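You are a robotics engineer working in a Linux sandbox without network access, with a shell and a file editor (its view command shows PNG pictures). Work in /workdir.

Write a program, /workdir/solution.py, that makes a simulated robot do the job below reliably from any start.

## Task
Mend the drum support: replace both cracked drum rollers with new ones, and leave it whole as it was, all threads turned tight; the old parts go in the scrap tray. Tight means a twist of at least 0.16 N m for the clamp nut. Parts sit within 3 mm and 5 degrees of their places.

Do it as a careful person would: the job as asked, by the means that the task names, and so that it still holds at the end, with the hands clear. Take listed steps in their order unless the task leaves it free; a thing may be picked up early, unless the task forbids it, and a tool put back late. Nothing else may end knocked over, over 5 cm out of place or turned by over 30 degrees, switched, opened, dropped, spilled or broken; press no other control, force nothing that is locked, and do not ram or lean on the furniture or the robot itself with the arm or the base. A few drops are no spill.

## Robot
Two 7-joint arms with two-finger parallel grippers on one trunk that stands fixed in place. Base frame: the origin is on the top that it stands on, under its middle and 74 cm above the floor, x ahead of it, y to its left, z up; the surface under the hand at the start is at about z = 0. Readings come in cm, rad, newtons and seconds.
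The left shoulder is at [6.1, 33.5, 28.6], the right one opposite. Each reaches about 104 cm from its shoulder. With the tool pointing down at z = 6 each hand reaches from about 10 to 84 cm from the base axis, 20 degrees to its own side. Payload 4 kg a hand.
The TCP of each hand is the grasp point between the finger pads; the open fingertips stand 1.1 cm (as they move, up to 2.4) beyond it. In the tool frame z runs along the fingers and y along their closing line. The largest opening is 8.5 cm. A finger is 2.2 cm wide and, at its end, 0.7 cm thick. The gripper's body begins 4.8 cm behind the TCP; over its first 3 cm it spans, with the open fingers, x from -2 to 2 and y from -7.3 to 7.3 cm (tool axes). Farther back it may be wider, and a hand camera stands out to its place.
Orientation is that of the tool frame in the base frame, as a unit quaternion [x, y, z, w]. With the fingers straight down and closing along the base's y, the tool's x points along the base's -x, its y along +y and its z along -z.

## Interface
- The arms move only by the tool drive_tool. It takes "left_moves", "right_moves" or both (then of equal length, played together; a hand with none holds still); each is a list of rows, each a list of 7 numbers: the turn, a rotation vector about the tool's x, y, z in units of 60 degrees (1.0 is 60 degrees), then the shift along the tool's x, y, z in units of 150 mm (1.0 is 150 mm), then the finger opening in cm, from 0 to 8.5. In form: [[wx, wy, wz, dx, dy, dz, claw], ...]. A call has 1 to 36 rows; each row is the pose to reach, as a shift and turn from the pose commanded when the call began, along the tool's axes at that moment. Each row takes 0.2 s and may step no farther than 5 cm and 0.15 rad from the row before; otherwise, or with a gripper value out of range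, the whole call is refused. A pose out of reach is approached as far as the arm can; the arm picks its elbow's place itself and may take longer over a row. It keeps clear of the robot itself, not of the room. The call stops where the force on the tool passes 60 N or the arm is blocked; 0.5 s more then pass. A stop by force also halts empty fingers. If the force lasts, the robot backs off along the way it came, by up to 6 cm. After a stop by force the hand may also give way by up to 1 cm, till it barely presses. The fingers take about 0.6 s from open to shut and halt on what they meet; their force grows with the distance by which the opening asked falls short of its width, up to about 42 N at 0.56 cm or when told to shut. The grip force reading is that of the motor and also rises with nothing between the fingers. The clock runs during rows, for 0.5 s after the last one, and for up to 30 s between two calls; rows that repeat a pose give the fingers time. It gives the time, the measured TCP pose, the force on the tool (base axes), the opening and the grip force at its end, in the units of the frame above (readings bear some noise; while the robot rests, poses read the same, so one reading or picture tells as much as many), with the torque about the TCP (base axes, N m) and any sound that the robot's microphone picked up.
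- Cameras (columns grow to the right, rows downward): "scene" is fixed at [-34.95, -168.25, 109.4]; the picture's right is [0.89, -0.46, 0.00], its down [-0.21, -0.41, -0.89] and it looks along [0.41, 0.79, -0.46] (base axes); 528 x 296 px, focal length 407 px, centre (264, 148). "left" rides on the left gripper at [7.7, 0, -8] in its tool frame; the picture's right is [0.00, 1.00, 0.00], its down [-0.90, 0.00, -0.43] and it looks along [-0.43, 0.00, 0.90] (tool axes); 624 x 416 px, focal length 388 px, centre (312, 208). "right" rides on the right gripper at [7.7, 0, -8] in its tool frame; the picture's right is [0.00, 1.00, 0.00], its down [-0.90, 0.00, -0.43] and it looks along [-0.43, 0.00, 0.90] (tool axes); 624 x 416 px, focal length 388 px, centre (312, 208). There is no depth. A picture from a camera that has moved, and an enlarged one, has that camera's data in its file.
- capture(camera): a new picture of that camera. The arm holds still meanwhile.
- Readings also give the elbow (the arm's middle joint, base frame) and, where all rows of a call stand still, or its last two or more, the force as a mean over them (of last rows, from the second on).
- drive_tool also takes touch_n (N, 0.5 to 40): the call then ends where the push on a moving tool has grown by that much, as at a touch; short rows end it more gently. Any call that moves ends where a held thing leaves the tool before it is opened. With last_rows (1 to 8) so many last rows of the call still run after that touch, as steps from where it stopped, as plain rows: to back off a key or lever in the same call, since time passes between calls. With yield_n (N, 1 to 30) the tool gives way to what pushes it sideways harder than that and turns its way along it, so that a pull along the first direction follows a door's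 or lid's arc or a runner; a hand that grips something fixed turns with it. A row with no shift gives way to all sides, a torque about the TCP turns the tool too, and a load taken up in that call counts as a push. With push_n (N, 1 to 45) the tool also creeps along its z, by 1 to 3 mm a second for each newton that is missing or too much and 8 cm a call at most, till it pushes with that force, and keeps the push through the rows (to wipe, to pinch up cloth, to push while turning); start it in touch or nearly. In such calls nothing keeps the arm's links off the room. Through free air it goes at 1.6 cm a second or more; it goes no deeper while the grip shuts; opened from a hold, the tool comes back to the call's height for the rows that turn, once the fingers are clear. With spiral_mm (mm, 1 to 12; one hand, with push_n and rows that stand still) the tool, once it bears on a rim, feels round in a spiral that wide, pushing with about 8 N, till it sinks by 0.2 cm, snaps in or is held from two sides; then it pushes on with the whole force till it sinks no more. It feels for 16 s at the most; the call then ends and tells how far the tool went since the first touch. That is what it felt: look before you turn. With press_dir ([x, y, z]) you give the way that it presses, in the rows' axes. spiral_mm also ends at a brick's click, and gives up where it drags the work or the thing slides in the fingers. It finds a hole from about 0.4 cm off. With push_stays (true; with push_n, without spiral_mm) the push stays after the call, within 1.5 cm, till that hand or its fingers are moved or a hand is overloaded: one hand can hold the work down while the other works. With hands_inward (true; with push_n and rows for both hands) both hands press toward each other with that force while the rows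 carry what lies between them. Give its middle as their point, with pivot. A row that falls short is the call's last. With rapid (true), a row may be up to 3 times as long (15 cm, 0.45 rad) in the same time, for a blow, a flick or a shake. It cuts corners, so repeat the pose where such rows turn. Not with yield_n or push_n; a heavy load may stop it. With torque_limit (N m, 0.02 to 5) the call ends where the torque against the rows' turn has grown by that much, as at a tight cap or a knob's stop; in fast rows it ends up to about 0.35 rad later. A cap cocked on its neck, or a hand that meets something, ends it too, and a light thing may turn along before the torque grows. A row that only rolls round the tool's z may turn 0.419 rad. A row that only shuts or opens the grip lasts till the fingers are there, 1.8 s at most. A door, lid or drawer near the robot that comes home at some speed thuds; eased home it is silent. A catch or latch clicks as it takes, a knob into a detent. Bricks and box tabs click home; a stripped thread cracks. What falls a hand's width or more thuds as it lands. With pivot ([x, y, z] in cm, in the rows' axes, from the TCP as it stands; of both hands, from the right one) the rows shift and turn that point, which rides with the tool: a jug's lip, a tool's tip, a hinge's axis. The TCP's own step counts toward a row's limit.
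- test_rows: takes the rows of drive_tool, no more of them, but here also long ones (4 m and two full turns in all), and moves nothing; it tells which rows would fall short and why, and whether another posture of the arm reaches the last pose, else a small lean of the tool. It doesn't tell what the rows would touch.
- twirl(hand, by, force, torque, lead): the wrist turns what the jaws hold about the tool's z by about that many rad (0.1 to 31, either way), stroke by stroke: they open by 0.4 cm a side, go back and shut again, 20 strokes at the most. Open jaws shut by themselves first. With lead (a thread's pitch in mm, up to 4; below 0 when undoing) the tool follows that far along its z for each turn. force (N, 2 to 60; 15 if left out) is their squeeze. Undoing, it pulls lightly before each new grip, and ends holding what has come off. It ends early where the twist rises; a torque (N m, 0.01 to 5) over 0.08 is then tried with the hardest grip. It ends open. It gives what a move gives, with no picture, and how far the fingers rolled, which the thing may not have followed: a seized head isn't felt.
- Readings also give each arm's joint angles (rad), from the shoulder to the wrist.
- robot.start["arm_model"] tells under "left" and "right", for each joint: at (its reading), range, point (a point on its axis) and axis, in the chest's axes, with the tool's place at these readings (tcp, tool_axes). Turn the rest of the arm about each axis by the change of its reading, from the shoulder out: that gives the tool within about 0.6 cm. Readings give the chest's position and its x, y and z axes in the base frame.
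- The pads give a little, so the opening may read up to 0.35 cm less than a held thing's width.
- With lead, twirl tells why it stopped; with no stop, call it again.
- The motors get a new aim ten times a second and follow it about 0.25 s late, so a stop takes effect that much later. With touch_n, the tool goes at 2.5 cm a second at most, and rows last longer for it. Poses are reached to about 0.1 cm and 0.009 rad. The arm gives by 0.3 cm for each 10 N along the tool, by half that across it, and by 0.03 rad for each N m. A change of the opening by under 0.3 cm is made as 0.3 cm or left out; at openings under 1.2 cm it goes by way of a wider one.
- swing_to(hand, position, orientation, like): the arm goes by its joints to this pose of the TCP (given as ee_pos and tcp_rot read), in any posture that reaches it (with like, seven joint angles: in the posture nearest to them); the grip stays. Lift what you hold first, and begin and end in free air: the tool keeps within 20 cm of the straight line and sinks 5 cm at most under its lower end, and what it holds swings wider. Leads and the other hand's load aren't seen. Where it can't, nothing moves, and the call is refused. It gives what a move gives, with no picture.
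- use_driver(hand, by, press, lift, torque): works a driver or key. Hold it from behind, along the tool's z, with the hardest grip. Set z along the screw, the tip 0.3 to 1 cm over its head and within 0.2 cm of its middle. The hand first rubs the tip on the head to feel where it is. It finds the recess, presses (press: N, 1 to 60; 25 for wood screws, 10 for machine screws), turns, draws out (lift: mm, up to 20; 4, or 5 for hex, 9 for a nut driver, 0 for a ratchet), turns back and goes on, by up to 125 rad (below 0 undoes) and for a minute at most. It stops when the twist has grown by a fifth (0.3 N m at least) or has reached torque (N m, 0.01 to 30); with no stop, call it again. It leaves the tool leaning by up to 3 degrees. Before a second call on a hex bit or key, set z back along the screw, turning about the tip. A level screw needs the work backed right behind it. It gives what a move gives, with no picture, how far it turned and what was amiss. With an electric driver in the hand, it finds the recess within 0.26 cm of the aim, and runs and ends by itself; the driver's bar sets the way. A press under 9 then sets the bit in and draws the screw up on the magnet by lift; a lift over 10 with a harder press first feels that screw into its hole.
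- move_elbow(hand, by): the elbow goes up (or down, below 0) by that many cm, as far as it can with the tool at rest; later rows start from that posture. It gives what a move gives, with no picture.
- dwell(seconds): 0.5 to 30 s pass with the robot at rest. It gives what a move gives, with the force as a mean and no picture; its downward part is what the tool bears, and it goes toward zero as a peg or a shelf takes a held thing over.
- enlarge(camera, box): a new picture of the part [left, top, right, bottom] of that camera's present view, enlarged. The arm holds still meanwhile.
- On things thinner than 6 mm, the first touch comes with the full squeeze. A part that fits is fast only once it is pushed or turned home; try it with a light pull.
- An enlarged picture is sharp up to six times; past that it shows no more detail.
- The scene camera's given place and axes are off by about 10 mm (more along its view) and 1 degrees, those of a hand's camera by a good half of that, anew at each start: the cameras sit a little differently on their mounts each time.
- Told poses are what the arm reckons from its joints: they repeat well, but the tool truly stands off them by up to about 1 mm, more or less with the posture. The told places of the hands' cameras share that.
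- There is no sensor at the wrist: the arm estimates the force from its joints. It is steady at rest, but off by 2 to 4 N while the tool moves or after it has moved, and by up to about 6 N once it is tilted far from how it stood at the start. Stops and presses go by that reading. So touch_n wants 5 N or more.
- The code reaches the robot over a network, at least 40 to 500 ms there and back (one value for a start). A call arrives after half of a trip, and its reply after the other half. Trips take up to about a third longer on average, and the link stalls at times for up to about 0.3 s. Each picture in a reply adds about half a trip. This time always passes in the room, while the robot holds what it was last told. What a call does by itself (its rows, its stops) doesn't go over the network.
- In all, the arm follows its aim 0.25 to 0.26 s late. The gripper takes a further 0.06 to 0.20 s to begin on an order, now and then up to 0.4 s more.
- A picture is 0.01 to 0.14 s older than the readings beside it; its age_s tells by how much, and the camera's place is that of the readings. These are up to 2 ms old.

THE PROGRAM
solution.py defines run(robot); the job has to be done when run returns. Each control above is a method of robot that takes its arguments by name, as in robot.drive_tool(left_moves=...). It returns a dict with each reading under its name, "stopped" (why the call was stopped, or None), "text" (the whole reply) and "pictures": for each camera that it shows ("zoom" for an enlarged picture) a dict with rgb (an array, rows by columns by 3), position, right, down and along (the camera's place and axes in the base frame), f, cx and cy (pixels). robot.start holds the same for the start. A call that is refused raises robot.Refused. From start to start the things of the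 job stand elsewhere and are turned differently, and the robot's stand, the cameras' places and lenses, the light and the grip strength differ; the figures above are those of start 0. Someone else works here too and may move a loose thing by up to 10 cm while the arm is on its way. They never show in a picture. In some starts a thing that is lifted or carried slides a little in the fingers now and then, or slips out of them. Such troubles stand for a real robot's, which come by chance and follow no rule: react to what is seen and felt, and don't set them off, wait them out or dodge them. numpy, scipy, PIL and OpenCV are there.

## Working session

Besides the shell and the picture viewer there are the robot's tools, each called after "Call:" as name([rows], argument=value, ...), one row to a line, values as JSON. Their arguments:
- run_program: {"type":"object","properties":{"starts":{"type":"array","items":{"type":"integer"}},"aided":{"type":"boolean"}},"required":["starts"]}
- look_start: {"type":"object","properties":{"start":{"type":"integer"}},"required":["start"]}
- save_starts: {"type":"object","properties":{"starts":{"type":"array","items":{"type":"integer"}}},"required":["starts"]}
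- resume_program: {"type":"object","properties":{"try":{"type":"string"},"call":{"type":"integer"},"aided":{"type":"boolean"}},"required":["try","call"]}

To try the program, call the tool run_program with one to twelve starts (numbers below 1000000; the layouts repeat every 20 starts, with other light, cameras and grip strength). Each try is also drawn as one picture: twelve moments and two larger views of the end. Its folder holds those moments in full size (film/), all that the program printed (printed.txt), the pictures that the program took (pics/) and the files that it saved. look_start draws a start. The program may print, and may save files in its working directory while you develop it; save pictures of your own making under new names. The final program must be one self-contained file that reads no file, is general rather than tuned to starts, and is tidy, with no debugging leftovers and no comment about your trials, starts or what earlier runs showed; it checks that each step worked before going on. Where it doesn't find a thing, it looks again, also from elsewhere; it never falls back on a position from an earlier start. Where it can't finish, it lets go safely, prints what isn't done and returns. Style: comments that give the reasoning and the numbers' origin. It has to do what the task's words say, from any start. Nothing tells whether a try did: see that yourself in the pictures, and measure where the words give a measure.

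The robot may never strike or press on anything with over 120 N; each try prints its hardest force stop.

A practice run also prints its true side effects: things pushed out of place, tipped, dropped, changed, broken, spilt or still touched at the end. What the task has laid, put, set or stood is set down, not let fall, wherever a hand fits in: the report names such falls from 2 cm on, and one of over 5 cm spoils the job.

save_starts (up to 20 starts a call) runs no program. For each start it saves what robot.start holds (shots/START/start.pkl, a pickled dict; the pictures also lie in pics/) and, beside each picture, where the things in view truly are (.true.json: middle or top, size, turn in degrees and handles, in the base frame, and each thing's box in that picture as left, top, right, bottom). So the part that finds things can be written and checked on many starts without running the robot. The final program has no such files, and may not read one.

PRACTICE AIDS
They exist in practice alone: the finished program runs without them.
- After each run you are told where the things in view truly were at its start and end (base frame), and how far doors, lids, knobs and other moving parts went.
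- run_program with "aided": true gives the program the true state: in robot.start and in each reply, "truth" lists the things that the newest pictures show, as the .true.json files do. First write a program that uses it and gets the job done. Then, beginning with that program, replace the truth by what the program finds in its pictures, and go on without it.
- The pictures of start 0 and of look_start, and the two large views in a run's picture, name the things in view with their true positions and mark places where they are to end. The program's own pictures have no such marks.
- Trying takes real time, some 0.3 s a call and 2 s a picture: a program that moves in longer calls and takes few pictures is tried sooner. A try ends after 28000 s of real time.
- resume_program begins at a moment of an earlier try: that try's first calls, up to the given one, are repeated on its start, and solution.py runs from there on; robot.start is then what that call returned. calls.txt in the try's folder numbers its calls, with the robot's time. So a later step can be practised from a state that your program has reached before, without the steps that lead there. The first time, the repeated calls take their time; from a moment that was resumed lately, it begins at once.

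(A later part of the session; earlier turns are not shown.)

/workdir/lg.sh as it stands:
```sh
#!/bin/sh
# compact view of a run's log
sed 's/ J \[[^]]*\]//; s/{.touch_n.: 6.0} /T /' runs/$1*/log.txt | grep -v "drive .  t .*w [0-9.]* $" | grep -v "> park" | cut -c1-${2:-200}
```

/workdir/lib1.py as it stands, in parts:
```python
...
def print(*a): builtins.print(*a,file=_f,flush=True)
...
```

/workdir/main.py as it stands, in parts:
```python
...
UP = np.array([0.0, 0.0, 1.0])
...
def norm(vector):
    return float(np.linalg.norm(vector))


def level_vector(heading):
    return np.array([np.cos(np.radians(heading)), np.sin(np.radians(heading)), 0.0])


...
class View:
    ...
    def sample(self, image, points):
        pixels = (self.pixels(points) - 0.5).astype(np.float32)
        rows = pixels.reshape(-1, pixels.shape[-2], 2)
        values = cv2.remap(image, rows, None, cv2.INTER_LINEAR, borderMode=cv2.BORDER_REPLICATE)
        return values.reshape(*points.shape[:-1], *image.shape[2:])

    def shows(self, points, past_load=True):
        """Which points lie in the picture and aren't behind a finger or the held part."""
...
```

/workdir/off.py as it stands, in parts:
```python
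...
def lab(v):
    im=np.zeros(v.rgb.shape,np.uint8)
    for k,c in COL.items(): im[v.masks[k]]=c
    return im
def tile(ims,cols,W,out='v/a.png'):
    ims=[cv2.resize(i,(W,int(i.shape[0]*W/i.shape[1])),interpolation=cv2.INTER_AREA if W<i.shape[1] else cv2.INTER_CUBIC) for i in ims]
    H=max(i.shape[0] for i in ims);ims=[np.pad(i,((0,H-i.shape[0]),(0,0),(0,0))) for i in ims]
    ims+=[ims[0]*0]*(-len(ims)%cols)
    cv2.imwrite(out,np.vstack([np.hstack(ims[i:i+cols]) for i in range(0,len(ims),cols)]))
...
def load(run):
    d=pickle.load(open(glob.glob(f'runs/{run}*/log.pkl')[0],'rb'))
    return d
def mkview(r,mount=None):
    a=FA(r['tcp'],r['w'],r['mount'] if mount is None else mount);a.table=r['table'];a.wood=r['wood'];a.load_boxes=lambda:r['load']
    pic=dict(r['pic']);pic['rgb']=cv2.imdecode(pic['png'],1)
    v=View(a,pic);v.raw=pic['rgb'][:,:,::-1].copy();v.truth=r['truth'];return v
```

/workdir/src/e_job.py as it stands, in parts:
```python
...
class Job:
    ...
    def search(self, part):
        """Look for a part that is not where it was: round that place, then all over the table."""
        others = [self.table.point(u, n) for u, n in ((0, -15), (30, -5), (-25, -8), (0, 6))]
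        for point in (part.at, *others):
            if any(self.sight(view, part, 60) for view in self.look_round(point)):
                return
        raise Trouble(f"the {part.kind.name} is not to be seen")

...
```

```bash
cd /workdir && echo 7; sed -n '/bring  new roller0/,$p' runs/011_start7/log.txt | cut -c1-330 | head -60; echo 10; ./lg.sh 011_start10 300 | grep -B12 -A22 "RAISED" | head -60
```

```text
7
> bring  new roller0@[30.97, 4.25, 0.0] fit
 > pick  new roller0@[30.97, 4.25, 0.0] fit
  = plan_pick  new roller0@[30.97, 4.25, 0.0] fit -> (right,[30.97, 4.25, 2.8],31.62,0)
  #190 drive r  t 875.6 p [30.91, 4.36, 14.88] F [-0.4, -0.1, 0.2] w 8.53 J [0.6, 0.6, -0.6, 1.7, 0.4, 1.0, 2.3] 
  #191 V44 roller[30.8, 4.0, 1.5]t0
   = fit_rims V44 [30.67, 3.95, 3.0] -> ([30.76, 4.01, 3.0],1.21)
  = sight  V44 new roller0@[30.76, 4.01, 0.0] 13 -> True
  #192 drive r  t 877.0 p [30.76, 4.18, 14.89] F [-0.2, -0.2, -1.4] w 8.53 J [0.6, 0.6, -0.6, 1.7, 0.4, 1.0, 2.3] 
  #193 drive r {'touch_n': 6.0} t 885.0 p [30.8, 4.06, 3.22] F [0.7, 0.2, 2.1] w 8.55 J [0.7, 0.8, -0.5, 1.8, 0.6, 0.7, 2.2] ['TOUCH']
  #194 drive r {'touch_n': 6.0} t 886.1 p [30.68, 4.21, 3.07] F [0.3, -0.1, 4.6] w 8.61 J [0.7, 0.8, -0.5, 1.8, 0.6, 0.6, 2.2] 
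  #195 drive r  t 887.5 p [30.72, 4.04, 2.77] F [-1.0, -0.9, -0.2] w 0.0 J [0.7, 0.8, -0.5, 1.8, 0.6, 0.7, 2.2] 
  #196 drive r  t 888.9 p [30.68, 4.08, 2.8] F [0.4, 0.6, -1.5] w 8.53 J [0.7, 0.8, -0.5, 1.8, 0.6, 0.7, 2.2] 
  #197 drive r  t 893.1 p [30.69, 4.01, 14.95] F [-0.5, 1.4, 0.4] w 8.53 J [0.6, 0.6, -0.6, 1.7, 0.4, 1.0, 2.3] 
  = plan_pick  new roller0@[30.76, 4.01, 0.0] fit -> (right,[30.76, 4.01, 2.8],21.69,0)
  #198 drive r  t 894.6 p [30.74, 4.01, 14.96] F [0.4, 0.0, -1.1] w 8.53 J [0.6, 0.6, -0.6, 1.7, 0.4, 1.0, 2.2] 
  #199 V45
  = sight  V45 new roller0@[30.76, 4.01, 0.0] 13 -> False
  > search  new roller0@[30.76, 4.01, 0.0]
   > park  right
    #200 drive r  t 899.7 p [28.96, -49.39, 38.08] F [0.3, -0.1, -0.8] w 8.53 J [-0.4, -0.1, 0.2, 1.7, 0.0, 1.5, 2.4] 
   #201 drive l  t 903.0 p [30.57, 3.87, 33.89] F [0.9, 2.4, 0.7] w 3.51 J [0.6, 0.2, -0.3, 1.6, 0.1, 1.4, 2.6] 
   #202 drive l  t 904.8 p [30.82, 4.25, 34.08] F [0.9, 0.5, 1.5] w 3.51 J [0.6, 0.2, -0.3, 1.6, 0.0, 1.4, 2.7] 
   #203 V46
   = sight  V46 new roller0@[30.76, 4.01, 0.0] 60 -> False
   #204 drive l  t 907.9 p [30.78, 4.21, 34.08] F [1.5, 2.3, 1.1] w 3.51 J [0.7, 0.2, -0.2, 1.6, 0.0, 1.4, 1.7] 
   #205 V47
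   = sight  V47 new roller0@[30.76, 4.01, 0.0] 60 -> False
   #206 drive l  t 911.0 p [30.74, 4.22, 34.13] F [0.6, 1.6, 1.1] w 3.51 J [0.8, 0.2, -0.1, 1.6, 0.0, 1.4, 0.8] 
   #207 V48
   = sight  V48 new roller0@[30.76, 4.01, 0.0] 60 -> False
   #208 drive l  t 914.1 p [30.82, 4.22, 34.07] F [0.4, 3.1, 3.1] w 3.51 J [0.8, 0.2, -0.0, 1.6, 0.0, 1.4, -0.2] 
   #209 V49
   = sight  V49 new roller0@[30.76, 4.01, 0.0] 60 -> False
   #210 drive l  t 917.3 p [30.78, 4.22, 34.07] F [-1.1, 1.0, 0.4] w 3.51 J [0.9, 0.2, 0.1, 1.6, -0.0, 1.4, -1.1] 
   #211 V50
   = sight  V50 new roller0@[30.76, 4.01, 0.0] 60 -> False
   #212 drive l  t 920.5 p [30.79, 4.23, 34.05] F [-0.9, -0.3, 1.2] w 3.51 J [1.0, 0.2, 0.2, 1.6, -0.0, 1.4, -2.0] 
   #213 V51
   = sight  V51 new roller0@[30.76, 4.01, 0.0] 60 -> False
   #214 drive l  t 926.3 p [27.39, 3.94, 34.11] F [0.5, 3.4, 0.3] w 3.51 J [0.8, 0.1, -0.1, 1.6, 0.0, 1.4, 0.6] 
   #215 drive l  t 930.3 p [24.82, 3.75, 34.1] F [-0.9, 1.6, -0.7] w 3.51 J [0.8, 0.1, -0.3, 1.6, 0.0, 1.4, 2.7] 
   #216 V52
   = sight  V52 new roller0@[30.76, 4.01, 0.0] 60 -> False
   #217 drive l  t 933.4 p [24.78, 3.73, 34.1] F [1.2, 2.8, 1.8] w 3.51 J [0.8, 0.1, -0.2, 1.6, 0.0, 1.4, 1.7] 
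   #218 V53
   = sight  V53 new roller0@[30.76, 4.01, 0.0] 60 -> False
   #219 drive l  t 936.5 p [24.79, 3.77, 34.09] F [-0.9, 0.9, 1.3] w 3.51 J [0.8, 0.1, -0.2, 1.7, 0.0, 1.4, 0.8] 
   #220 V54
   = sight  V54 new roller0@[30.76, 4.01, 0.0] 60 -> False
   #221 drive l  t 939.7 p [24.77, 3.76, 34.14] F [-0.4, 0.5, 0.4] w 3.51 J [0.9, 0.1, -0.1, 1.7, 0.0, 1.4, -0.2] 
   #222 V55
   = sight  V55 new roller0@[30.76, 4.01, 0.0] 60 -> False
   #223 drive l  t 942.9 p [24.79, 3.77, 34.1] F [1.6, 1.4, 0.5] w 3.51 J [0.9, 0.1, -0.1, 1.7, 0.0, 1.4, -1.1] 
   #224 V56
   = sight  V56 new roller0@[30.76, 4.01, 0.0] 60 -> False
   #225 drive l  t 946.0 p [24.78, 3.79, 34.1] F [-0.5, 1.7, 2.1] w 3.51 J [1.0, 0.1, -0.0, 1.7, 0.0, 1.4, -2.1] 
   #226 V57
   = sight  V57 new roller0@[30.76, 4.01, 0.0] 60 -> False
   #227 drive l  t 951.8 p [15.39, 22.63, 34.01] F [-0.3, 0.8, 1.0] w 3.51 J [1.4, -0.5, 0.3, 2.1, 0.1, 1.5, 0.6] 
   #228 drive l  t 955.9 p [11.78, 29.73, 34.03] F [2.3, -0.1, 0.7] w 3.51 J [1.0, -0.6, 0.1, 2.1, 0.1, 1.7, 1.9] ["left hand out of reach, approached as far as the arm can: row 8 (row 8: the arm would meet the robot's body; short by 0.5 cm and 0.07 rad)"]
10
   = fit_rims V41 [42.44, -0.08, 15.24] 1.00 -> ([42.44, -0.12, 15.24],1.48)
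  = hole_in_hand  right -> [0.04, -0.03, 0.27]
  #184 drive r T t 819.5 p [42.38, 0.02, 6.55] F [0.0, -0.3, 0.4] w 5.73 ['TOUCH']
  #185 drive r T t 820.6 p [42.39, -0.0, 6.55] F [0.4, 0.3, 0.9] w 5.73 ['TOUCH']
> bring  new roller1@[16.56, 26.16, 0.0] fit
 > pick  new roller1@[16.56, 26.16, 0.0] fit
  = plan_pick  new roller1@[16.56, 26.16, 0.0] fit -> (right,[16.56, 26.16, 2.8],-174.94,0)
  #190 V42 roller[16.6, 26.2, 1.5]t0
   = fit_rims V42 [16.56, 26.16, 3.0] -> ([16.62, 26.12, 3.0],1.14)
  = sight  V42 new roller1@[16.62, 26.12, 0.0] 13 -> True
  #193 drive r T t 839.2 p [16.64, 26.11, 2.86] F [0.1, 0.5, -1.2] w 8.51 
  #195 drive r  t 842.5 p [16.61, 26.13, 8.27] F [1.1, 0.5, -0.7] w 0.35 ['stopped in row 6 (right hand): the held thing left the tool; the commanded pose is now the measured one']
 < pick RAISED Slipped('the new roller slipped out of the fingers')
 > search  new roller1@[16.61, 26.13, 8.22]
  #200 V43
   = fit_rims V43 [16.46, 26.28, 3.0] -> ([16.61, 26.2, 3.0],0.91)
  = sight  V43 new roller1@[16.61, 26.2, 0.0] 60 -> True
 > pick  new roller1@[16.61, 26.2, 0.0] fit
  = plan_pick  new roller1@[16.61, 26.2, 0.0] fit -> (right,[16.61, 26.2, 2.8],-174.98,0)
  #203 V44 roller[16.6, 26.2, 1.5]t0
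   = fit_rims V44 [16.61, 26.2, 3.0] -> ([16.6, 26.19, 3.0],1.17)
  = sight  V44 new roller1@[16.6, 26.19, 0.0] 13 -> True
  #205 drive r T t 871.9 p [16.58, 26.19, 2.85] F [1.2, -0.8, 0.3] w 8.51 
 > fit  right new roller1@[16.6, 26.19, 0.0]
   #210 V45 thrust washer[28.3, 14.1, 3.7]t0 roller[28.3, 14.1, 13.7]t0
   = fit_rims V45 [28.27, 14.03, 15.12] 1.00 -> ([28.26, 14.01, 15.12],1.57)
  = hole_in_hand  right -> [-0.02, -0.02, 0.17]
  #212 drive r T t 889.7 p [28.31, 14.15, 6.64] F [-1.0, 0.3, 1.3] w 5.63 ['TOUCH']
  #213 drive r T t 890.9 p [28.33, 14.14, 6.63] F [-1.0, -0.2, 1.9] w 5.63 ['TOUCH']
> bring  spacer0@[32.58, -11.24, 0.0] fit
 > pick  spacer0@[32.58, -11.24, 0.0] fit
  = plan_pick  spacer0@[32.58, -11.24, 0.0] fit -> (left,[32.58, -11.24, 2.65],-14.38,0)
  #219 V46 spacer[32.6, -11.2, 0.7]t0
   = fit_rims V46 [32.73, -11.24, 1.4] -> ([32.53, -11.22, 1.4],1.44)
  = sight  V46 spacer0@[32.53, -11.22, 0.0] 13 -> True
```

```bash
cd /workdir && ./lg.sh 011_start12 220 | sed -n '/bring  tie barNone.* fit/,$p' | head -30; grep -h "CAL\|SURVEY\|proud" runs/011*/log.txt | cut -c1-170
```

```text
> bring  tie barNone@[45.22, 0.03, 0.0] fit
 > pick  tie barNone@[45.22, 0.03, 0.0] fit
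  = plan_pick  tie barNone@[45.22, 0.03, 0.0] fit -> (left,[45.22, 3.03, 2.55],270.08,0)
  #272 V50 tie bar[45.1, -0.1, 0.5]t0
   = find_slab (V50) orange [45.22, 0.03, 0.0] -> ([44.97, 12.03, 0.0],92.00,0.11)
  = sight  V50 tie barNone@[45.22, 0.03, 0.0] 13 -> False
  > search  tie barNone@[45.22, 0.03, 0.0]
   #275 V51
    = find_slab (V51) orange [45.22, 0.03, 0.0] -> ([45.22, 0.03, 0.0],90.00,0.75)
    = fit_rims V51 [45.22, -9.97, 0.9] -> ([45.22, -9.9, 0.9],1.00)
    = fit_rims V51 [45.22, 10.03, 0.9] -> ([45.2, 10.03, 0.9],1.03)
   = sight  V51 tie barNone@[45.21, 0.06, 0.0] 60 -> True
  = plan_pick  tie barNone@[45.21, 0.06, 0.0] fit -> (left,[45.21, 3.06, 2.55],270.08,0)
  #278 V52 tie bar[45.1, -0.1, 0.5]t0
   = find_slab (V52) orange [45.21, 0.06, 0.0] -> ([45.46, 12.06, 0.0],88.00,0.15)
  = sight  V52 tie barNone@[45.21, 0.06, 0.0] 13 -> False
  > search  tie barNone@[45.21, 0.06, 0.0]
   #281 V53
    = find_slab (V53) orange [45.21, 0.06, 0.0] -> ([45.21, 0.06, 0.0],90.00,0.74)
    = fit_rims V53 [45.21, -9.94, 0.9] -> ([45.22, -9.86, 0.9],1.02)
    = fit_rims V53 [45.21, 10.06, 0.9] -> ([45.24, 10.07, 0.9],1.04)
   = sight  V53 tie barNone@[45.23, 0.11, 0.0] 60 -> True
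  = plan_pick  tie barNone@[45.23, 0.11, 0.0] fit -> (left,[45.23, 3.11, 2.55],269.94,0)
  #284 V54 tie bar[45.1, -0.1, 0.5]t0
   = find_slab (V54) orange [45.23, 0.11, 0.0] -> ([45.48, 11.86, 0.0],88.00,0.14)
  = sight  V54 tie barNone@[45.23, 0.11, 0.0] 13 -> False
  > search  tie barNone@[45.23, 0.11, 0.0]
   #287 V55
    = find_slab (V55) orange [45.23, 0.11, 0.0] -> ([45.23, 0.11, 0.0],90.00,0.83)
    = fit_rims V55 [45.23, -9.89, 0.9] -> ([45.19, -9.94, 0.9],1.02)
 CAL right [-0.256, -0.29, -0.203, -0.006, 0.001, 0.009] [[42.44, -0.03, 11.05], [28.31, 14.12, 11.05]] table 0.05
 CAL left [-0.171, 0.093, 0.444, 0.004, 0.002, 0.007] [[42.39, -0.03, 11.05], [28.28, 14.12, 11.05]] table 0.03
SURVEY new roller0@[25.53, 0.65, 0.0] new roller1@[16.56, 26.16, 0.0] tray [56.08, -13.46, 0.0] 46.0
   = proud  left clamp nut0@[42.39, -0.03, 9.1] -> 0.12
   = proud  right clamp nut1@[28.31, 14.12, 9.1] -> 0.07
 CAL right [0.263, -0.145, -0.009, -0.001, -0.004, -0.001] [[60.09, -10.0, 11.05], [60.04, 10.01, 11.05]] table -0.04
 CAL left [-0.485, 0.046, 1.249, -0.012, -0.003, 0.013] [[60.08, -9.91, 11.05], [60.05, 10.1, 11.05]] table 0.03
SURVEY new roller0@[71.36, 7.1, 0.0] new roller1@[78.88, 39.07, 0.0] tray [60.07, -29.15, 0.0] 0.0
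 CAL right [0.023, -0.077, 0.389, -0.007, 0.002, 0.005] [[59.98, -15.05, 11.05], [60.05, 4.95, 11.05]] table 0.06
 CAL left [0.439, 0.103, 0.634, -0.004, -0.003, -0.005] [[60.19, -14.93, 11.05], [59.99, 5.07, 11.05]] table -0.02
SURVEY new roller0@[52.63, -10.08, 0.0] new roller1@[64.02, 28.9, 0.0] tray [60.09, -34.18, 0.0] 0.0
   = proud  right clamp nut0@[59.98, -15.05, 9.1] -> 0.01
   = proud  left clamp nut1@[59.99, 5.07, 9.1] -> 0.08
 CAL right [-0.49, 0.257, 0.084, 0.002, -0.005, 0.008] [[55.0, -14.98, 11.05], [55.02, 5.05, 11.05]] table 0.08
 CAL left [-0.003, -0.792, -0.248, 0.003, 0.012, -0.007] [[55.02, -15.08, 11.05], [54.98, 4.97, 11.05]] table 0.02
SURVEY new roller0@[59.2, 19.15, 0.0] new roller1@[58.3, 36.45, 0.0] tray [55.0, -34.06, 0.0] 0.0
   = proud  right clamp nut0@[55.0, -14.98, 9.1] -> 0.06
   = proud  left clamp nut1@[54.98, 4.97, 9.1] -> 0.15
 CAL right [-0.513, -0.02, 0.542, 0.006, 0.006, -0.003] [[42.41, 7.08, 11.05], [28.28, 21.21, 11.05]] table 0.01
 CAL left [0.379, -0.05, -0.059, 0.002, -0.007, -0.002] [[42.43, 7.08, 11.05], [28.28, 21.23, 11.05]] table 0.05
SURVEY new roller0@[30.97, 4.25, 0.0] new roller1@[13.29, 15.9, 0.0] tray [55.85, -6.35, 0.0] 44.0
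 CAL right [-0.349, -0.487, 0.677, -0.009, -0.001, -0.006] [[55.03, -4.98, 11.05], [55.01, 14.98, 11.05]] table 0.05
 CAL left [0.612, 0.269, -0.912, -0.002, 0.001, -0.005] [[55.05, -4.98, 11.05], [55.07, 15.03, 11.05]] table 0.02
SURVEY new roller0@[62.61, 25.48, 0.0] new roller1@[66.72, 49.71, 0.0] tray [55.06, -23.97, 0.0] 0.0
   = proud  right clamp nut0@[55.03, -4.98, 9.1] -> 0.13
   = proud  left clamp nut1@[55.07, 15.03, 9.1] -> 0.08
```

```bash
cd /workdir && python - <<'E'
from off import *
ims=[]
for run,idx in (('011_start7',[44,45,46,48]),('011_start12',[50,51])):
    d=load(run)
    for i in idx:
        v=mkview(d['views'][i]);ims.append(v.raw)
        if run.endswith('12'): ims.append(lab(v))
        print(run,i,[(t['name'],t['centre'],t.get('yaw'),t.get('tilt')) for t in v.truth if t['name']=='drum roller'], v.arm.wood.round(2))
tile(ims,4,400)
E
```

```text
011_start7 44 [('drum roller', [30.8, 4.0, 1.5], -98.0, 0), ('drum roller', [13.3, 15.8, 1.5], 99.0, 0)] [0.2  0.42 4.67]
011_start7 45 [('drum roller', [24.1, 12.4, 2.9], -146.0, 90), ('drum roller', [13.3, 15.8, 1.5], 99.0, 0)] [0.2  0.41 4.72]
011_start7 46 [('drum roller', [24.1, 12.4, 2.9], -146.0, 90), ('drum roller', [13.3, 15.8, 1.5], 99.0, 0)] [0.17 0.38 4.87]
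011_start7 48 [('drum roller', [24.1, 12.4, 2.9], -146.0, 90), ('drum roller', [13.3, 15.8, 1.5], 99.0, 0)] [0.21 0.44 4.75]
011_start12 50 [('drum roller', [60.0, -10.0, 5.3], -124.0, 0), ('drum roller', [60.1, 10.0, 5.3], 144.0, 0)] [0.21 0.42 4.82]
011_start12 51 [('drum roller', [60.0, -10.0, 5.3], -124.0, 0), ('drum roller', [60.1, 10.0, 5.3], 144.0, 0)] [0.22 0.46 4.75]
```

View /workdir/v/a.png

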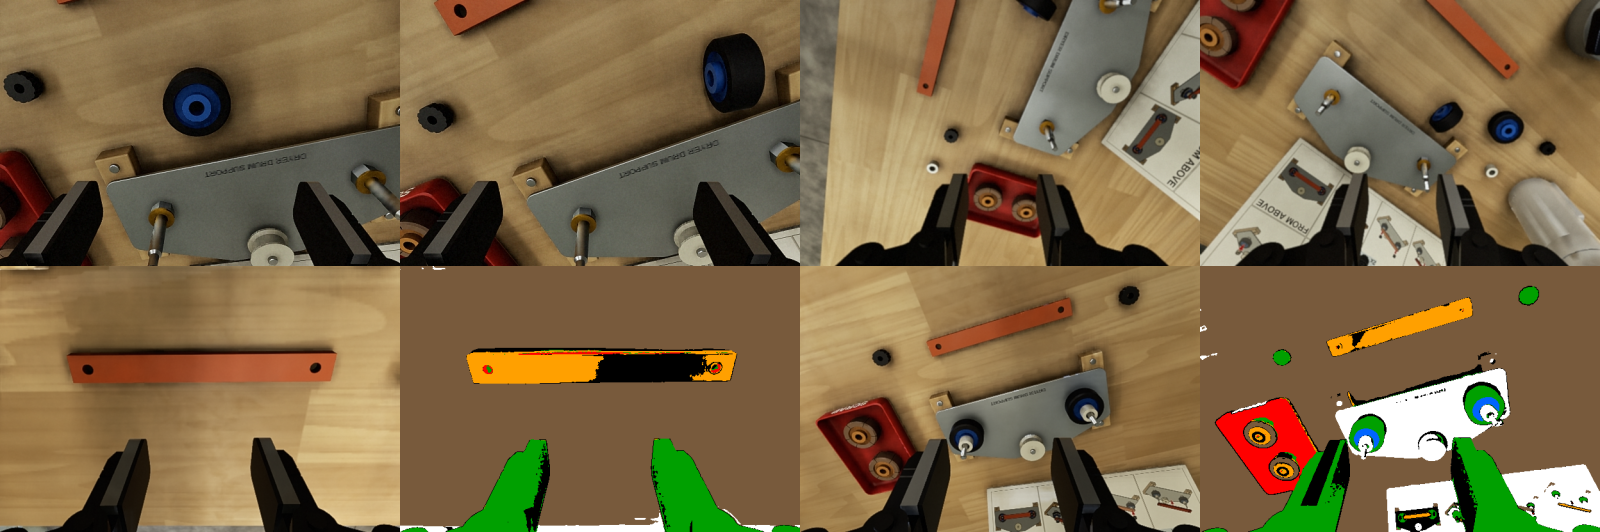

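```bash
cd /workdir && cat > scan.py <<'E'
import sys,glob,re,numpy as np
for f in sorted(glob.glob(f'runs/{sys.argv[1]}*/log.txt')):
    L=open(f).read().split('\n');o=[];cur=''
    for i,l in enumerate(L):
        if l.startswith('> bring'):
            cur=re.sub(r'@.*\]','',l[9:]).replace('clamp ','').replace(' roller','').replace('tie barNone','bar');npick=0
        if '= hole_in_hand' in l:
            m=[x for x in L[i-3:i] if 'fit_rims' in x]
            if m:
                v=[float(x) for x in re.findall(r'-?\d+\.\d+',m[-1].split('V')[1])];d=np.hypot(v[4]-v[0],v[5]-v[1])
                if d>.2 or v[7]<.85:o.append(f'{cur}:inhand{d:.2f}/{v[7]}')
        if 'spiral_mm' in l: o.append(f'{cur}:sp'+('' if 'sank' in l else '!'+l.split("stopped")[-1][20:70]))
        if 'RAISED' in l and 'RAISED' not in L[i-1]: o.append(f'{cur}:'+l.split('RAISED')[1][:60]+re.search(r' p (\[[^]]*\])',[x for x in L[:i] if ' p [' in x][-1]).group(1))
        if '> search' in l: o.append(cur+':search')
        if '= plan_pick' in l:
            npick+=1
            if npick==2:o.append(cur+':replan')
        if 'set_down' in l and 'False' in l:o.append(cur+':setdown-fail')
        if 'out of reach' in l or 'REFUSED' in l:o.append(cur+':short')
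        if 'stopped' in l and not any(k in l for k in('come off','torque asked','spiral_mm','held thing left')): o.append(cur+':'+l.split('stopped')[1][:70])
        if re.search(r' V\d+ ',l) and '#' in l:
            for m in re.finditer(r'([a-z ]+)\[[^]]*\]t(\d+)',l):
                if int(m.group(2))>2:o.append(f'{cur}:{m.group(1).strip()} tilt{m.group(2)}')
        m=re.search(r'proud.*-> (-?[\d.]+)',l)
        if m and abs(float(m.group(1)))>.17:o.append(f'{cur}:proud{m.group(1)}')
    print(f.split('/')[1],' | '.join(o))
E
python scan.py 01; cat > t7.py <<'E'
from off import *
import sys
S={}
for f in sorted(glob.glob('runs/01[0-9]*/log.pkl')):
    V=pickle.load(open(f,'rb'))['views'];fin={s:[v for v in V if v['side']==s][-1]['mount'] for s in('left','right')}
    for r in V[2:]:
        if r['pic']['f']>400 or not r['truth']:continue
        v=mkview(r,fin[r['side']]);w=v.arm.wood
        def add(k,P):
            P=P[v.shows(P)]
            if len(P)<8:return
            c=np.median(v.sample(v.rgb,P),0);L=np.log(c+4);t=np.array([L[0]-L[1],L[1]-L[2],L.mean()])-w
            wr=np.exp([w[0],0,-w[1]]);S.setdefault(k,[]).append([*t,(c[1]-c[2])/max(c[0]-c[2],1),(c[0]-c[2])/c[0],(1-wr[2])/(wr[0]-wr[2]),1-wr[2]/wr[0]])
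        a=np.linspace(0,6.28,24);ring=np.stack([np.cos(a),np.sin(a),0*a],1)
        for t in r['truth']:
            if 'centre' not in t:continue
            c=np.array(t['centre']);n=t['name']
            if t.get('tilt',0)>3 or norm((c-v.tcp)[:2])>30:continue
            if n=='tie bar':
                for o in(-5,0,5): add('bar',c+UP*.45+(o+np.linspace(-2,2,12))[:,None]*level_vector(t['yaw']))
            if n=='scrap tray' and r['tcp'][2]>30:
                for o in(-4,4):add('tray',c-UP*1.1+ring*2+o*level_vector(t['yaw']+90))
            covered=any(u['name']=='tie bar' and u['centre'][2]>8 and u['centre'][2]<9 for u in r['truth'] if 'centre' in u)
            if n=='cracked drum roller' and (c[2]<3 or not covered) and c[2]<8: add('hub',c+UP*1.5+ring*.95);add('tyre',c+UP*1.2+ring*2.35)
            if n=='axle spacer' and c[2]<1: add('spacer',c+UP*.7+ring*.88)
            if n=='clamp nut' and c[2]<11: add('nut',c+UP*.8+ring*.85)
            if n=='drum roller' and c[2]<2: add('blue',c+UP*1.5+ring*.95);add('btyre',c+UP*1.2+ring*2.35)
np.set_printoptions(suppress=True,precision=2,linewidth=150)
for k,x in S.items():
    print(k,len(x));print(np.percentile(x,[1,10,50,90,99],0).T)
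E
python t7.py | paste -sd' ' | sed 's/\] *\[/|/g; s/\]\] /\n/g; s/  */ /g'
```

```text
010_start0 new1 fit:replan | new1 fit:sp | bar fit:sp | nut1 fit:sp
011_start10 new1 fit: Slipped('the new roller slipped out of the fingers')[16.61, 26.13, 8.27] | new1 fit:search | new1 fit:replan | nut1 fit:inhand0.26/1.04 | nut1 fit:sp
011_start12 new0 fit:replan | new1 fit:replan | spacer0 fit:sp | bar fit:search | bar fit:replan | bar fit:search | bar fit:search | bar fit:search | bar fit:search | bar fit:search | bar fit: Trouble('the tie bar could not be gripped')[45.15, -0.1, 33.87]
011_start13 
011_start2 spacer0 fit:replan | bar fit:sp!h_n': 10, 'spiral_mm': 4} t 1145.3 p [55.12, -8.01
011_start7 new0 fit:replan | new0 fit:search | new0 fit:short | new0 fit:short | new0 fit:short | new0 fit: Trouble('the left hand did not get to [10.6 31.8 34. ]')[11.8, 29.71, 34.04]
011_start8 bar fit:search | bar fit:replan | bar fit:sp!h_n': 10, 'spiral_mm': 4} t 1039.1 p [55.21, 8.08, | nut0 fit:inhand0.30/1.09 | nut0 fit:sp!h_n': 10, 'spiral_mm': 4} t 1092.5 p [54.88, -4.96 | nut1 fit:sp
bar 258 [[ 0.41 0.46 0.56 0.65 0.68| 0.04 0.1 0.29 0.48 0.52|-0.72 -0.59 -0.39 -0.23 -0.12| 0.27 0.28 0.3 0.33 0.38| 0.68 0.7 0.79 0.87 0.9 | 0.49 0.53 0.6 0.62 0.75| 0.31 0.4 0.49 0.55 0.61
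blue 111 [[ -1.23 -1.05 -0.9 -0.59 -0.49| -1.27 -1.14 -1.03 -0.86 -0.78| -1.35 -0.71 -0.41 -0.16 -0.02|-80.58 -74.32 -57.83 -43.18 -34.3 | -7.58 -3.77 -2.68 -1.4 -1.07| 0.5 0.54 0.6 0.62 0.65| 0.38 0.42 0.49 0.57 0.6 
btyre 117 [[ -0.65 -0.25 -0.17 -0.11 -0.06| -0.79 -0.57 -0.37 -0.28 -0.22| -2.46 -2.32 -1.92 -1.24 -1.1 |-13.15 -2.28 0.47 0.77 1.19| -1.26 -0.17 0.13 0.38 0.56| 0.5 0.54 0.6 0.62 0.65| 0.38 0.42 0.5 0.57 0.6 
nut 159 [[-0.21 -0.19 -0.15 -0.11 -0.05|-0.39 -0.36 -0.3 -0.24 -0.15|-2.07 -1.99 -1.3 -0.94 -0.75| 0.39 0.48 0.66 0.97 1.93|-0.04 0.03 0.22 0.43 0.56| 0.5 0.53 0.6 0.64 0.77| 0.3 0.4 0.49 0.57 0.6 
tray 90 [[ 0.1 0.24 1. 1.16 1.27|-0.22 -0.2 -0.15 0.22 0.49|-1.04 -0.9 -0.7 -0.53 -0.47| 0.06 0.07 0.09 0.46 0.57| 0.55 0.69 0.81 0.85 0.86| 0.5 0.51 0.59 0.73 0.76| 0.3 0.36 0.48 0.58 0.61
spacer 45 [[-0.24 -0.21 -0.19 -0.13 -0.08|-0.43 -0.37 -0.33 -0.28 -0.23| 0.21 0.37 0.51 0.6 0.71| 0.25 0.55 0.78 0.9 2.53| 0. 0.04 0.13 0.28 0.34| 0.5 0.51 0.6 0.68 0.77| 0.29 0.39 0.47 0.56 0.6 
hub 29 [[ 0.15 0.18 0.2 0.23 0.25| 0.28 0.29 0.36 0.45 0.49|-0.43 -0.33 -0.23 -0.16 -0.13| 0.44 0.46 0.51 0.62 0.62| 0.61 0.64 0.72 0.78 0.81| 0.49 0.51 0.6 0.74 0.77| 0.29 0.35 0.47 0.56 0.6 
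tyre 30 [[ 0.05 0.06 0.09 0.13 0.24|-0.11 -0.09 -0.06 -0. 0.05|-0.68 -0.48 -0.38 -0.31 -0.25| 0.37 0.42 0.47 0.53 0.54| 0.36 0.37 0.51 0.62 0.67| 0.49 0.51 0.6 0.74 0.77| 0.29 0.35 0.47 0.56 0.6 ]]
```

```bash
cd /workdir && cat src/a_head.py src/b_see.py
```

```text
"""Replace both rollers of the drum support.

Each axle carries, from the top: clamp nut, tie bar, spacer, roller, thrust washer.  The nuts,
the bar and the spacers are laid on bare spots of the table, the cracked rollers go into the
scrap tray, and the stack is built up again on the new rollers.  The washers stay where they are.

Lengths are in cm and angles in degrees.  Heights count from the table.  The support's own frame
has u along the bar (to the robot's left) and n across it (away from the robot).  Only the shapes
of the parts and of the hand are built in; every place comes from the pictures and from touch.
"""
import itertools
from dataclasses import dataclass

import cv2
import numpy as np
from scipy import ndimage
from scipy.optimize import least_squares
from scipy.spatial.transform import Rotation

UP = np.array([0.0, 0.0, 1.0])

# The support's dimensions.
AXLE_U = (-10.0, 10.0)
TIP_Z = 11.05           # top of the M8 studs
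PITCH = 1.25            # mm, M8
THREAD_START = 9.9      # a loose nut's foot rests here, 6.4 turns above the bar
PLATE_Z = 2.3
PLATE = [(-15, -4.5), (15, -4.5), (15, 4.5), (4, 9.4), (-4, 9.4), (-15, 4.5)]
BATTENS = [[(s * 11.5, -7.1), (s * 15, -7.1), (s * 15, 7.1), (s * 11.5, 7.1)] for s in (-1, 1)]
PULLEY_N, PULLEY_RADIUS, PULLEY_Z = 6.2, 2.2, 6.0
BAR_LENGTH = 23.2
TRAY_SIZE = (19.0, 13.0, 3.0)
TRAY_FLOOR = 0.4
LEAFLET_SLOPE, LEAFLET_Z = 2.0, 26.5    # it leans back behind the support

# The robot's dimensions.
CAMERA_AT = np.array([7.7, 0.0, -8.05])
CAMERA_AXES = np.array([[0, 1, 0], [-0.9027, 0, -0.4302], [-0.4302, 0, 0.9027]]).T
FOCAL, PICTURE = 388.0, np.array([624.0, 416.0])
WRIST = 31.0            # from the wrist's centre to the TCP
REACH = (27.6, 72.4)    # shoulder to wrist, a little short of the folded and the stretched arm

TRAVEL_Z = 15.0         # a held part hangs 2.8 below the TCP at most, so it clears the studs
SURVEY_Z = 34.0         # the fingers clear the leaflet
TOUCH = 6.0             # N; the force reading wanders by up to 4 N while the arm moves
TIGHT = 0.3             # N m; about twice the 0.16 asked for, as the reading is rough
BAR_OFFSET = 3.0        # gripped this far off its middle, one hole lies right under the camera


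@dataclass(frozen=True)
class Kind:
    """The shape and looks of a part, and how it is gripped."""
    name: str
    radius: float       # half of the width between the fingers
    height: float
    seat: float         # height of its foot on the axle
    grip: float         # TCP above its foot: the fingertips then end just above the foot
    opening: float      # of the fingers on the way to it
    bands: tuple        # (inner radius, outer radius, colour, present) as seen from above
    rims: tuple         # its sharp circles: (radius, depth below its top, whether all of it shows)


NUT = Kind("clamp nut", 1.28, 1.6, 9.1, 2.7, 4.6,
           ((0.6, 1.15, "black", True), (1.8, 2.3, "black", False)),
           ((0.425, 0, True), (1.25, 0, True), (1.25, 1.6, False)))
SPACER = Kind("spacer", 1.1, 1.4, 6.8, 2.65, 4.4,
              ((0.7, 1.05, "pale", True), (1.7, 2.2, "pale", False)),
              ((0.65, 0, True), (1.1, 0, True), (1.1, 1.4, False)))
ROLLER_RIMS = ((0.66, 0, True), (1.2, 0, True), (1.95, 0.3, True))
NEW_ROLLER = Kind("new roller", 2.87, 3.0, 3.8, 2.8, 8.5,
                  ((0.8, 1.7, "blue", True), (2.2, 2.7, "black", True)), ROLLER_RIMS)
OLD_ROLLER = Kind("cracked roller", 2.87, 3.0, 3.8, 2.8, 8.5,
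                  ((0.8, 1.7, "orange", True), (2.2, 2.7, "orange", False)), ROLLER_RIMS)
BAR = Kind("tie bar", 1.3, 0.9, 8.2, 2.55, 4.6, (), ((0.5, 0, True),))
# A stud with its nut on: the flat tip, where it leaves the nut, and the nut's top.
STUD_RIMS = ((0.32, 0, True), (0.4, 0.35, False), (1.25, 0.35, True))


class Trouble(Exception):
    """A step did not work out."""


class Slipped(Trouble):
    """The part is not between the fingers any more."""


def norm(vector):
    return float(np.linalg.norm(vector))


def level_vector(heading):
    return np.array([np.cos(np.radians(heading)), np.sin(np.radians(heading)), 0.0])


def heading_of(vector):
    return float(np.degrees(np.arctan2(vector[1], vector[0])))


def at_height(point, z):
    return np.array([point[0], point[1], z], float)


def nearest_turn(angle, wish, period=360.0):
    """The angle, give or take whole periods, that lies nearest to the wish."""
    return wish + (angle - wish + period / 2) % period - period / 2


def tool_axes(yaw, lean=0.0):
    """Fingers down; the camera looks along the heading `yaw`, and `lean` raises it."""
    return Rotation.from_euler("ZY", [yaw, 180 + lean], degrees=True).as_matrix()


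def level_grid(centre, span, step):
    """Points on a level square about the centre."""
    ticks = np.arange(-round(span / step), round(span / step) + 1) * step
    x, y = np.meshgrid(ticks, ticks, indexing="ij")
    return np.stack([x, y, np.zeros_like(x)], -1) + centre


def hand_boxes(opening):
    """The hand as boxes (low corner, high corner) in the tool's frame; the fingers come first."""
    half = opening / 2
    tip = np.interp(opening, [2.6, 4.5, 5.8, 8.5], [2.4, 2.2, 1.97, 1.1])
    side = max(half + 3.2, 6.3)
    return np.array([
        [(-1.1, half, tip - 4), (1.1, half + 1.1, tip)],
        [(-1.1, -half - 1.1, tip - 4), (1.1, -half, tip)],
        [(-1.8, half, -9.5), (1.8, side, tip - 3.8)],           # linkages
        [(-1.8, -side, -9.5), (1.8, -half, tip - 3.8)],
        [(-2, -4, -10), (2, 4, -4.8)],                          # palm
        [(-5.7, -1.7, -12.5), (10.3, 1.7, -8)],                 # camera and its mount
        [(3, -4.7, -17), (8, 4.7, -14)],                        # housing at the wrist
        [(-3.8, -3.8, -WRIST), (3.8, 3.8, -10)]])


# ------------------------------------------------------------------------------------------ seeing

class View:
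    """A picture from a hand's camera.  It follows that arm's calibration as that improves."""

    def __init__(self, arm, picture):
        self.arm = arm
        self.tcp = arm.told_position
        # The camera's axes are told with more digits than the tool's.
        told = np.stack([picture["right"], picture["down"], picture["along"]], 1)
        self.tool = told @ CAMERA_AXES.T
        self.focal, self.centre = picture["f"], np.array([picture["cx"], picture["cy"]])
        self.rgb = cv2.GaussianBlur(np.asarray(picture["rgb"], np.float32), (0, 0), 0.8)
        self.fingers = hand_boxes(arm.width)[:4]
        self.load = arm.load_boxes()
        self.masks = self.classify()

    def classify(self):
        """Colour masks.  Log ratios don't depend on the light's strength, and comparing with
        the table's wood takes out the camera's colour cast."""
        red, green, blue = np.moveaxis(np.log(self.rgb + 4), -1, 0)
        tone = np.stack([red - green, green - blue, (red + green + blue) / 3], -1)
        woody = np.all((tone > (0.0, 0.2, 4.2)) & (tone < (0.42, 0.62, 6)), -1)
        if woody.mean() > 0.25 and self.focal < 1.2 * FOCAL:
            # Paper in warm light can pass for pale wood, so the warmer pixels count.
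            woody &= red - blue > np.percentile((red - blue)[woody], 85) - 0.25
            self.arm.wood = np.median(tone[woody], 0)
        redder, yellower, lighter = np.moveaxis(tone - self.arm.wood, -1, 0)
        warmer = redder + yellower
        return {
            "wood": (abs(redder) < 0.17) & (abs(yellower) < 0.2) & (warmer > -0.22)
            & (lighter > -0.8),
            "pale": (warmer < -0.22) & (warmer > -1.0) & (lighter > -0.3),
            "black": (warmer < -0.1) & (lighter < -0.6) | (lighter < -1.8),
            "blue": blue - red > 0.45,
            "orange": (redder > 0.22) & (yellower > 0.12) & (redder < yellower + 0.55),
            "red": (redder > 0.55) & (redder > yellower + 0.65)}

    def local(self, points):
        return (points - self.tcp + self.arm.table * UP) @ self.tool

    def eye(self):
        return self.tcp - self.arm.table * UP + self.tool @ (CAMERA_AT + self.arm.mount[:3])

    def pixels(self, points, mount=None):
        mount = self.arm.mount if mount is None else mount
        rays = camera_rays(self.local(points), mount)
        return rays[..., :2] / np.maximum(rays[..., 2:], 0.1) * self.focal + self.centre

    def sample(self, image, points):
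        pixels = (self.pixels(points) - 0.5).astype(np.float32)
        rows = pixels.reshape(-1, pixels.shape[-2], 2)
        values = cv2.remap(image, rows, None, cv2.INTER_LINEAR, borderMode=cv2.BORDER_REPLICATE)
        return values.reshape(*points.shape[:-1], *image.shape[2:])

    def shows(self, points, past_load=True):
        """Which points lie in the picture and aren't behind a finger or the held part."""
        pixels = self.pixels(points)
        seen = np.all((pixels > 1) & (pixels < np.array(self.rgb.shape[1::-1]) - 1), -1)
        eye = CAMERA_AT + self.arm.mount[:3]
        rays = self.local(points) - eye + 1e-9
        for low, high in [*self.fingers, *(self.load if past_load else [])]:
            a, b = (low - 0.15 - eye) / rays, (high + 0.15 - eye) / rays
            seen &= np.minimum(a, b).max(-1) > np.minimum(np.maximum(a, b).min(-1), 1)
        return seen

    def colour(self, name, points):
        return self.sample(self.masks[name].astype(np.float32), points) > 0.5


def camera_rays(local, mount):
    """From the tool's frame to the camera's; `mount` is the shift and turn of its mounting."""
    return (local - CAMERA_AT - mount[:3]) @ CAMERA_AXES @ Rotation.from_rotvec(mount[3:]).as_matrix()


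def find_round(view, kind, around, span):
    """Where the colours of a round part show, standing at the height of `around`; best first."""
    step = 0.15
    middle = (kind.height - 0.7) * UP       # its sides and hollows show too, below its top
    grid = level_grid(around + middle, span + 3, step)
    seen = view.shows(grid).astype(np.float32)
    radii = np.linalg.norm(level_grid(np.zeros(3), 3, step), axis=-1)
    score = np.ones(seen.shape)
    for inner, outer, colour, present in kind.bands:
        band = ((radii >= inner) & (radii <= outer)).astype(np.float32)
        band /= band.sum()
        agrees = (view.colour(colour, grid) == present) * seen
        # Up to a quarter of a band may be hidden at no cost.
        score *= cv2.filter2D(agrees, -1, band) / np.maximum(cv2.filter2D(seen, -1, band), 0.75)
    score = ndimage.gaussian_filter(score, 1.0)
    peaks = (score > 0.55) & (score == ndimage.maximum_filter(score, int(3 * kind.radius / step)))
    peaks &= np.linalg.norm((grid - around)[..., :2], axis=-1) < span
    return list(grid[peaks][np.argsort(-score[peaks])] - middle)


def fit_rims(view, top, rims, span=0.75):
    """Shift a set of level circles till they lie on the picture's edges.

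    Returns the middle of the top and how clear the edges are.  The contrast is averaged over
    sectors and its root is taken, so an edge that goes all round beats a strong piece of one."""
    angles = np.linspace(0, 2 * np.pi, 64, endpoint=False).reshape(16, 4)
    outward = np.stack([np.cos(angles), np.sin(angles), 0 * angles], -1)
    toward_eye = at_height(view.eye() - top, 0) / norm(view.eye() - top)
    points, normals = [], []
    for radius, depth, whole in rims:
        circle = outward * radius - depth * UP
        usable = view.shows(top + circle, past_load=False).all(-1)
        if not whole:       # of a foot, only the side toward the camera shows
            usable &= (outward @ toward_eye).min(-1) > 0.1
        points.append(circle[usable])
        normals.append(outward[usable])
    points, normals = np.concatenate(points), np.concatenate(normals)
    if len(points) < 8:
        return top, 0.0
    image = np.sqrt(view.rgb)
    for reach, step, gap in ((span, 0.05, 0.06), (0.07, 0.007, 0.03)):
        centres = level_grid(top, reach, step).reshape(-1, 1, 3)
        inside, outside = (view.sample(image, centres + (points + side * normals).reshape(-1, 3))
                           for side in (-gap, gap))
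        contrast = (inside - outside).reshape(len(centres), -1, 4, 3).mean(2)
        score = np.sqrt(np.sqrt((contrast ** 2).mean(-1))).mean(-1)
        top = centres[score.argmax(), 0]
    return top, float(score.max())


def find_slab(views, colour, size, around, span):
    """Match a block of one colour that lies at the height of `around`.

    Returns its middle, the heading of its length and the share of it that shows the colour.
    Only within the true outline do both the foot's plane and the top's plane show that colour."""
    step = 0.25
    length, width, height = size
    grid = level_grid(around, span + length / 2, step)
    votes = np.zeros(grid.shape[:2], np.float32)
    for view in views:
        top = grid + height * UP
        matches = view.colour(colour, grid) & view.colour(colour, top)
        votes += (view.shows(grid) & view.shows(top)) * np.where(matches, 1, -1)
    votes = np.sign(votes)
    patch = level_grid(np.zeros(3), np.hypot(length, width) / 2, step)
    best = (-np.inf, around, 0.0)
    for heading in np.arange(0, 180, 2.0):
        block = ((abs(patch @ level_vector(heading)) < length / 2)
                 & (abs(patch @ level_vector(heading + 90)) < width / 2)).astype(np.float32)
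        score = cv2.filter2D(votes, -1, block / block.sum(), borderType=cv2.BORDER_CONSTANT)
        if score.max() > best[0]:
            best = (score.max(), grid.reshape(-1, 3)[score.argmax()], heading)
    return best[1], best[2], float(best[0])


def find_studs(view):
    """The support shows as two black nuts one axle distance apart with the orange bar between."""
    nuts = find_round(view, NUT, at_height(view.tcp, NUT.seat), 45)
    for a, b in itertools.combinations(nuts, 2):
        between = a + np.linspace(0.15, 0.85, 30)[:, None] * (b - a)
        if (abs(norm(b - a) - (AXLE_U[1] - AXLE_U[0])) < 1.5
                and view.colour("orange", between).mean() > 0.7):
            return at_height(a, TIP_Z), at_height(b, TIP_Z)
    return None
```

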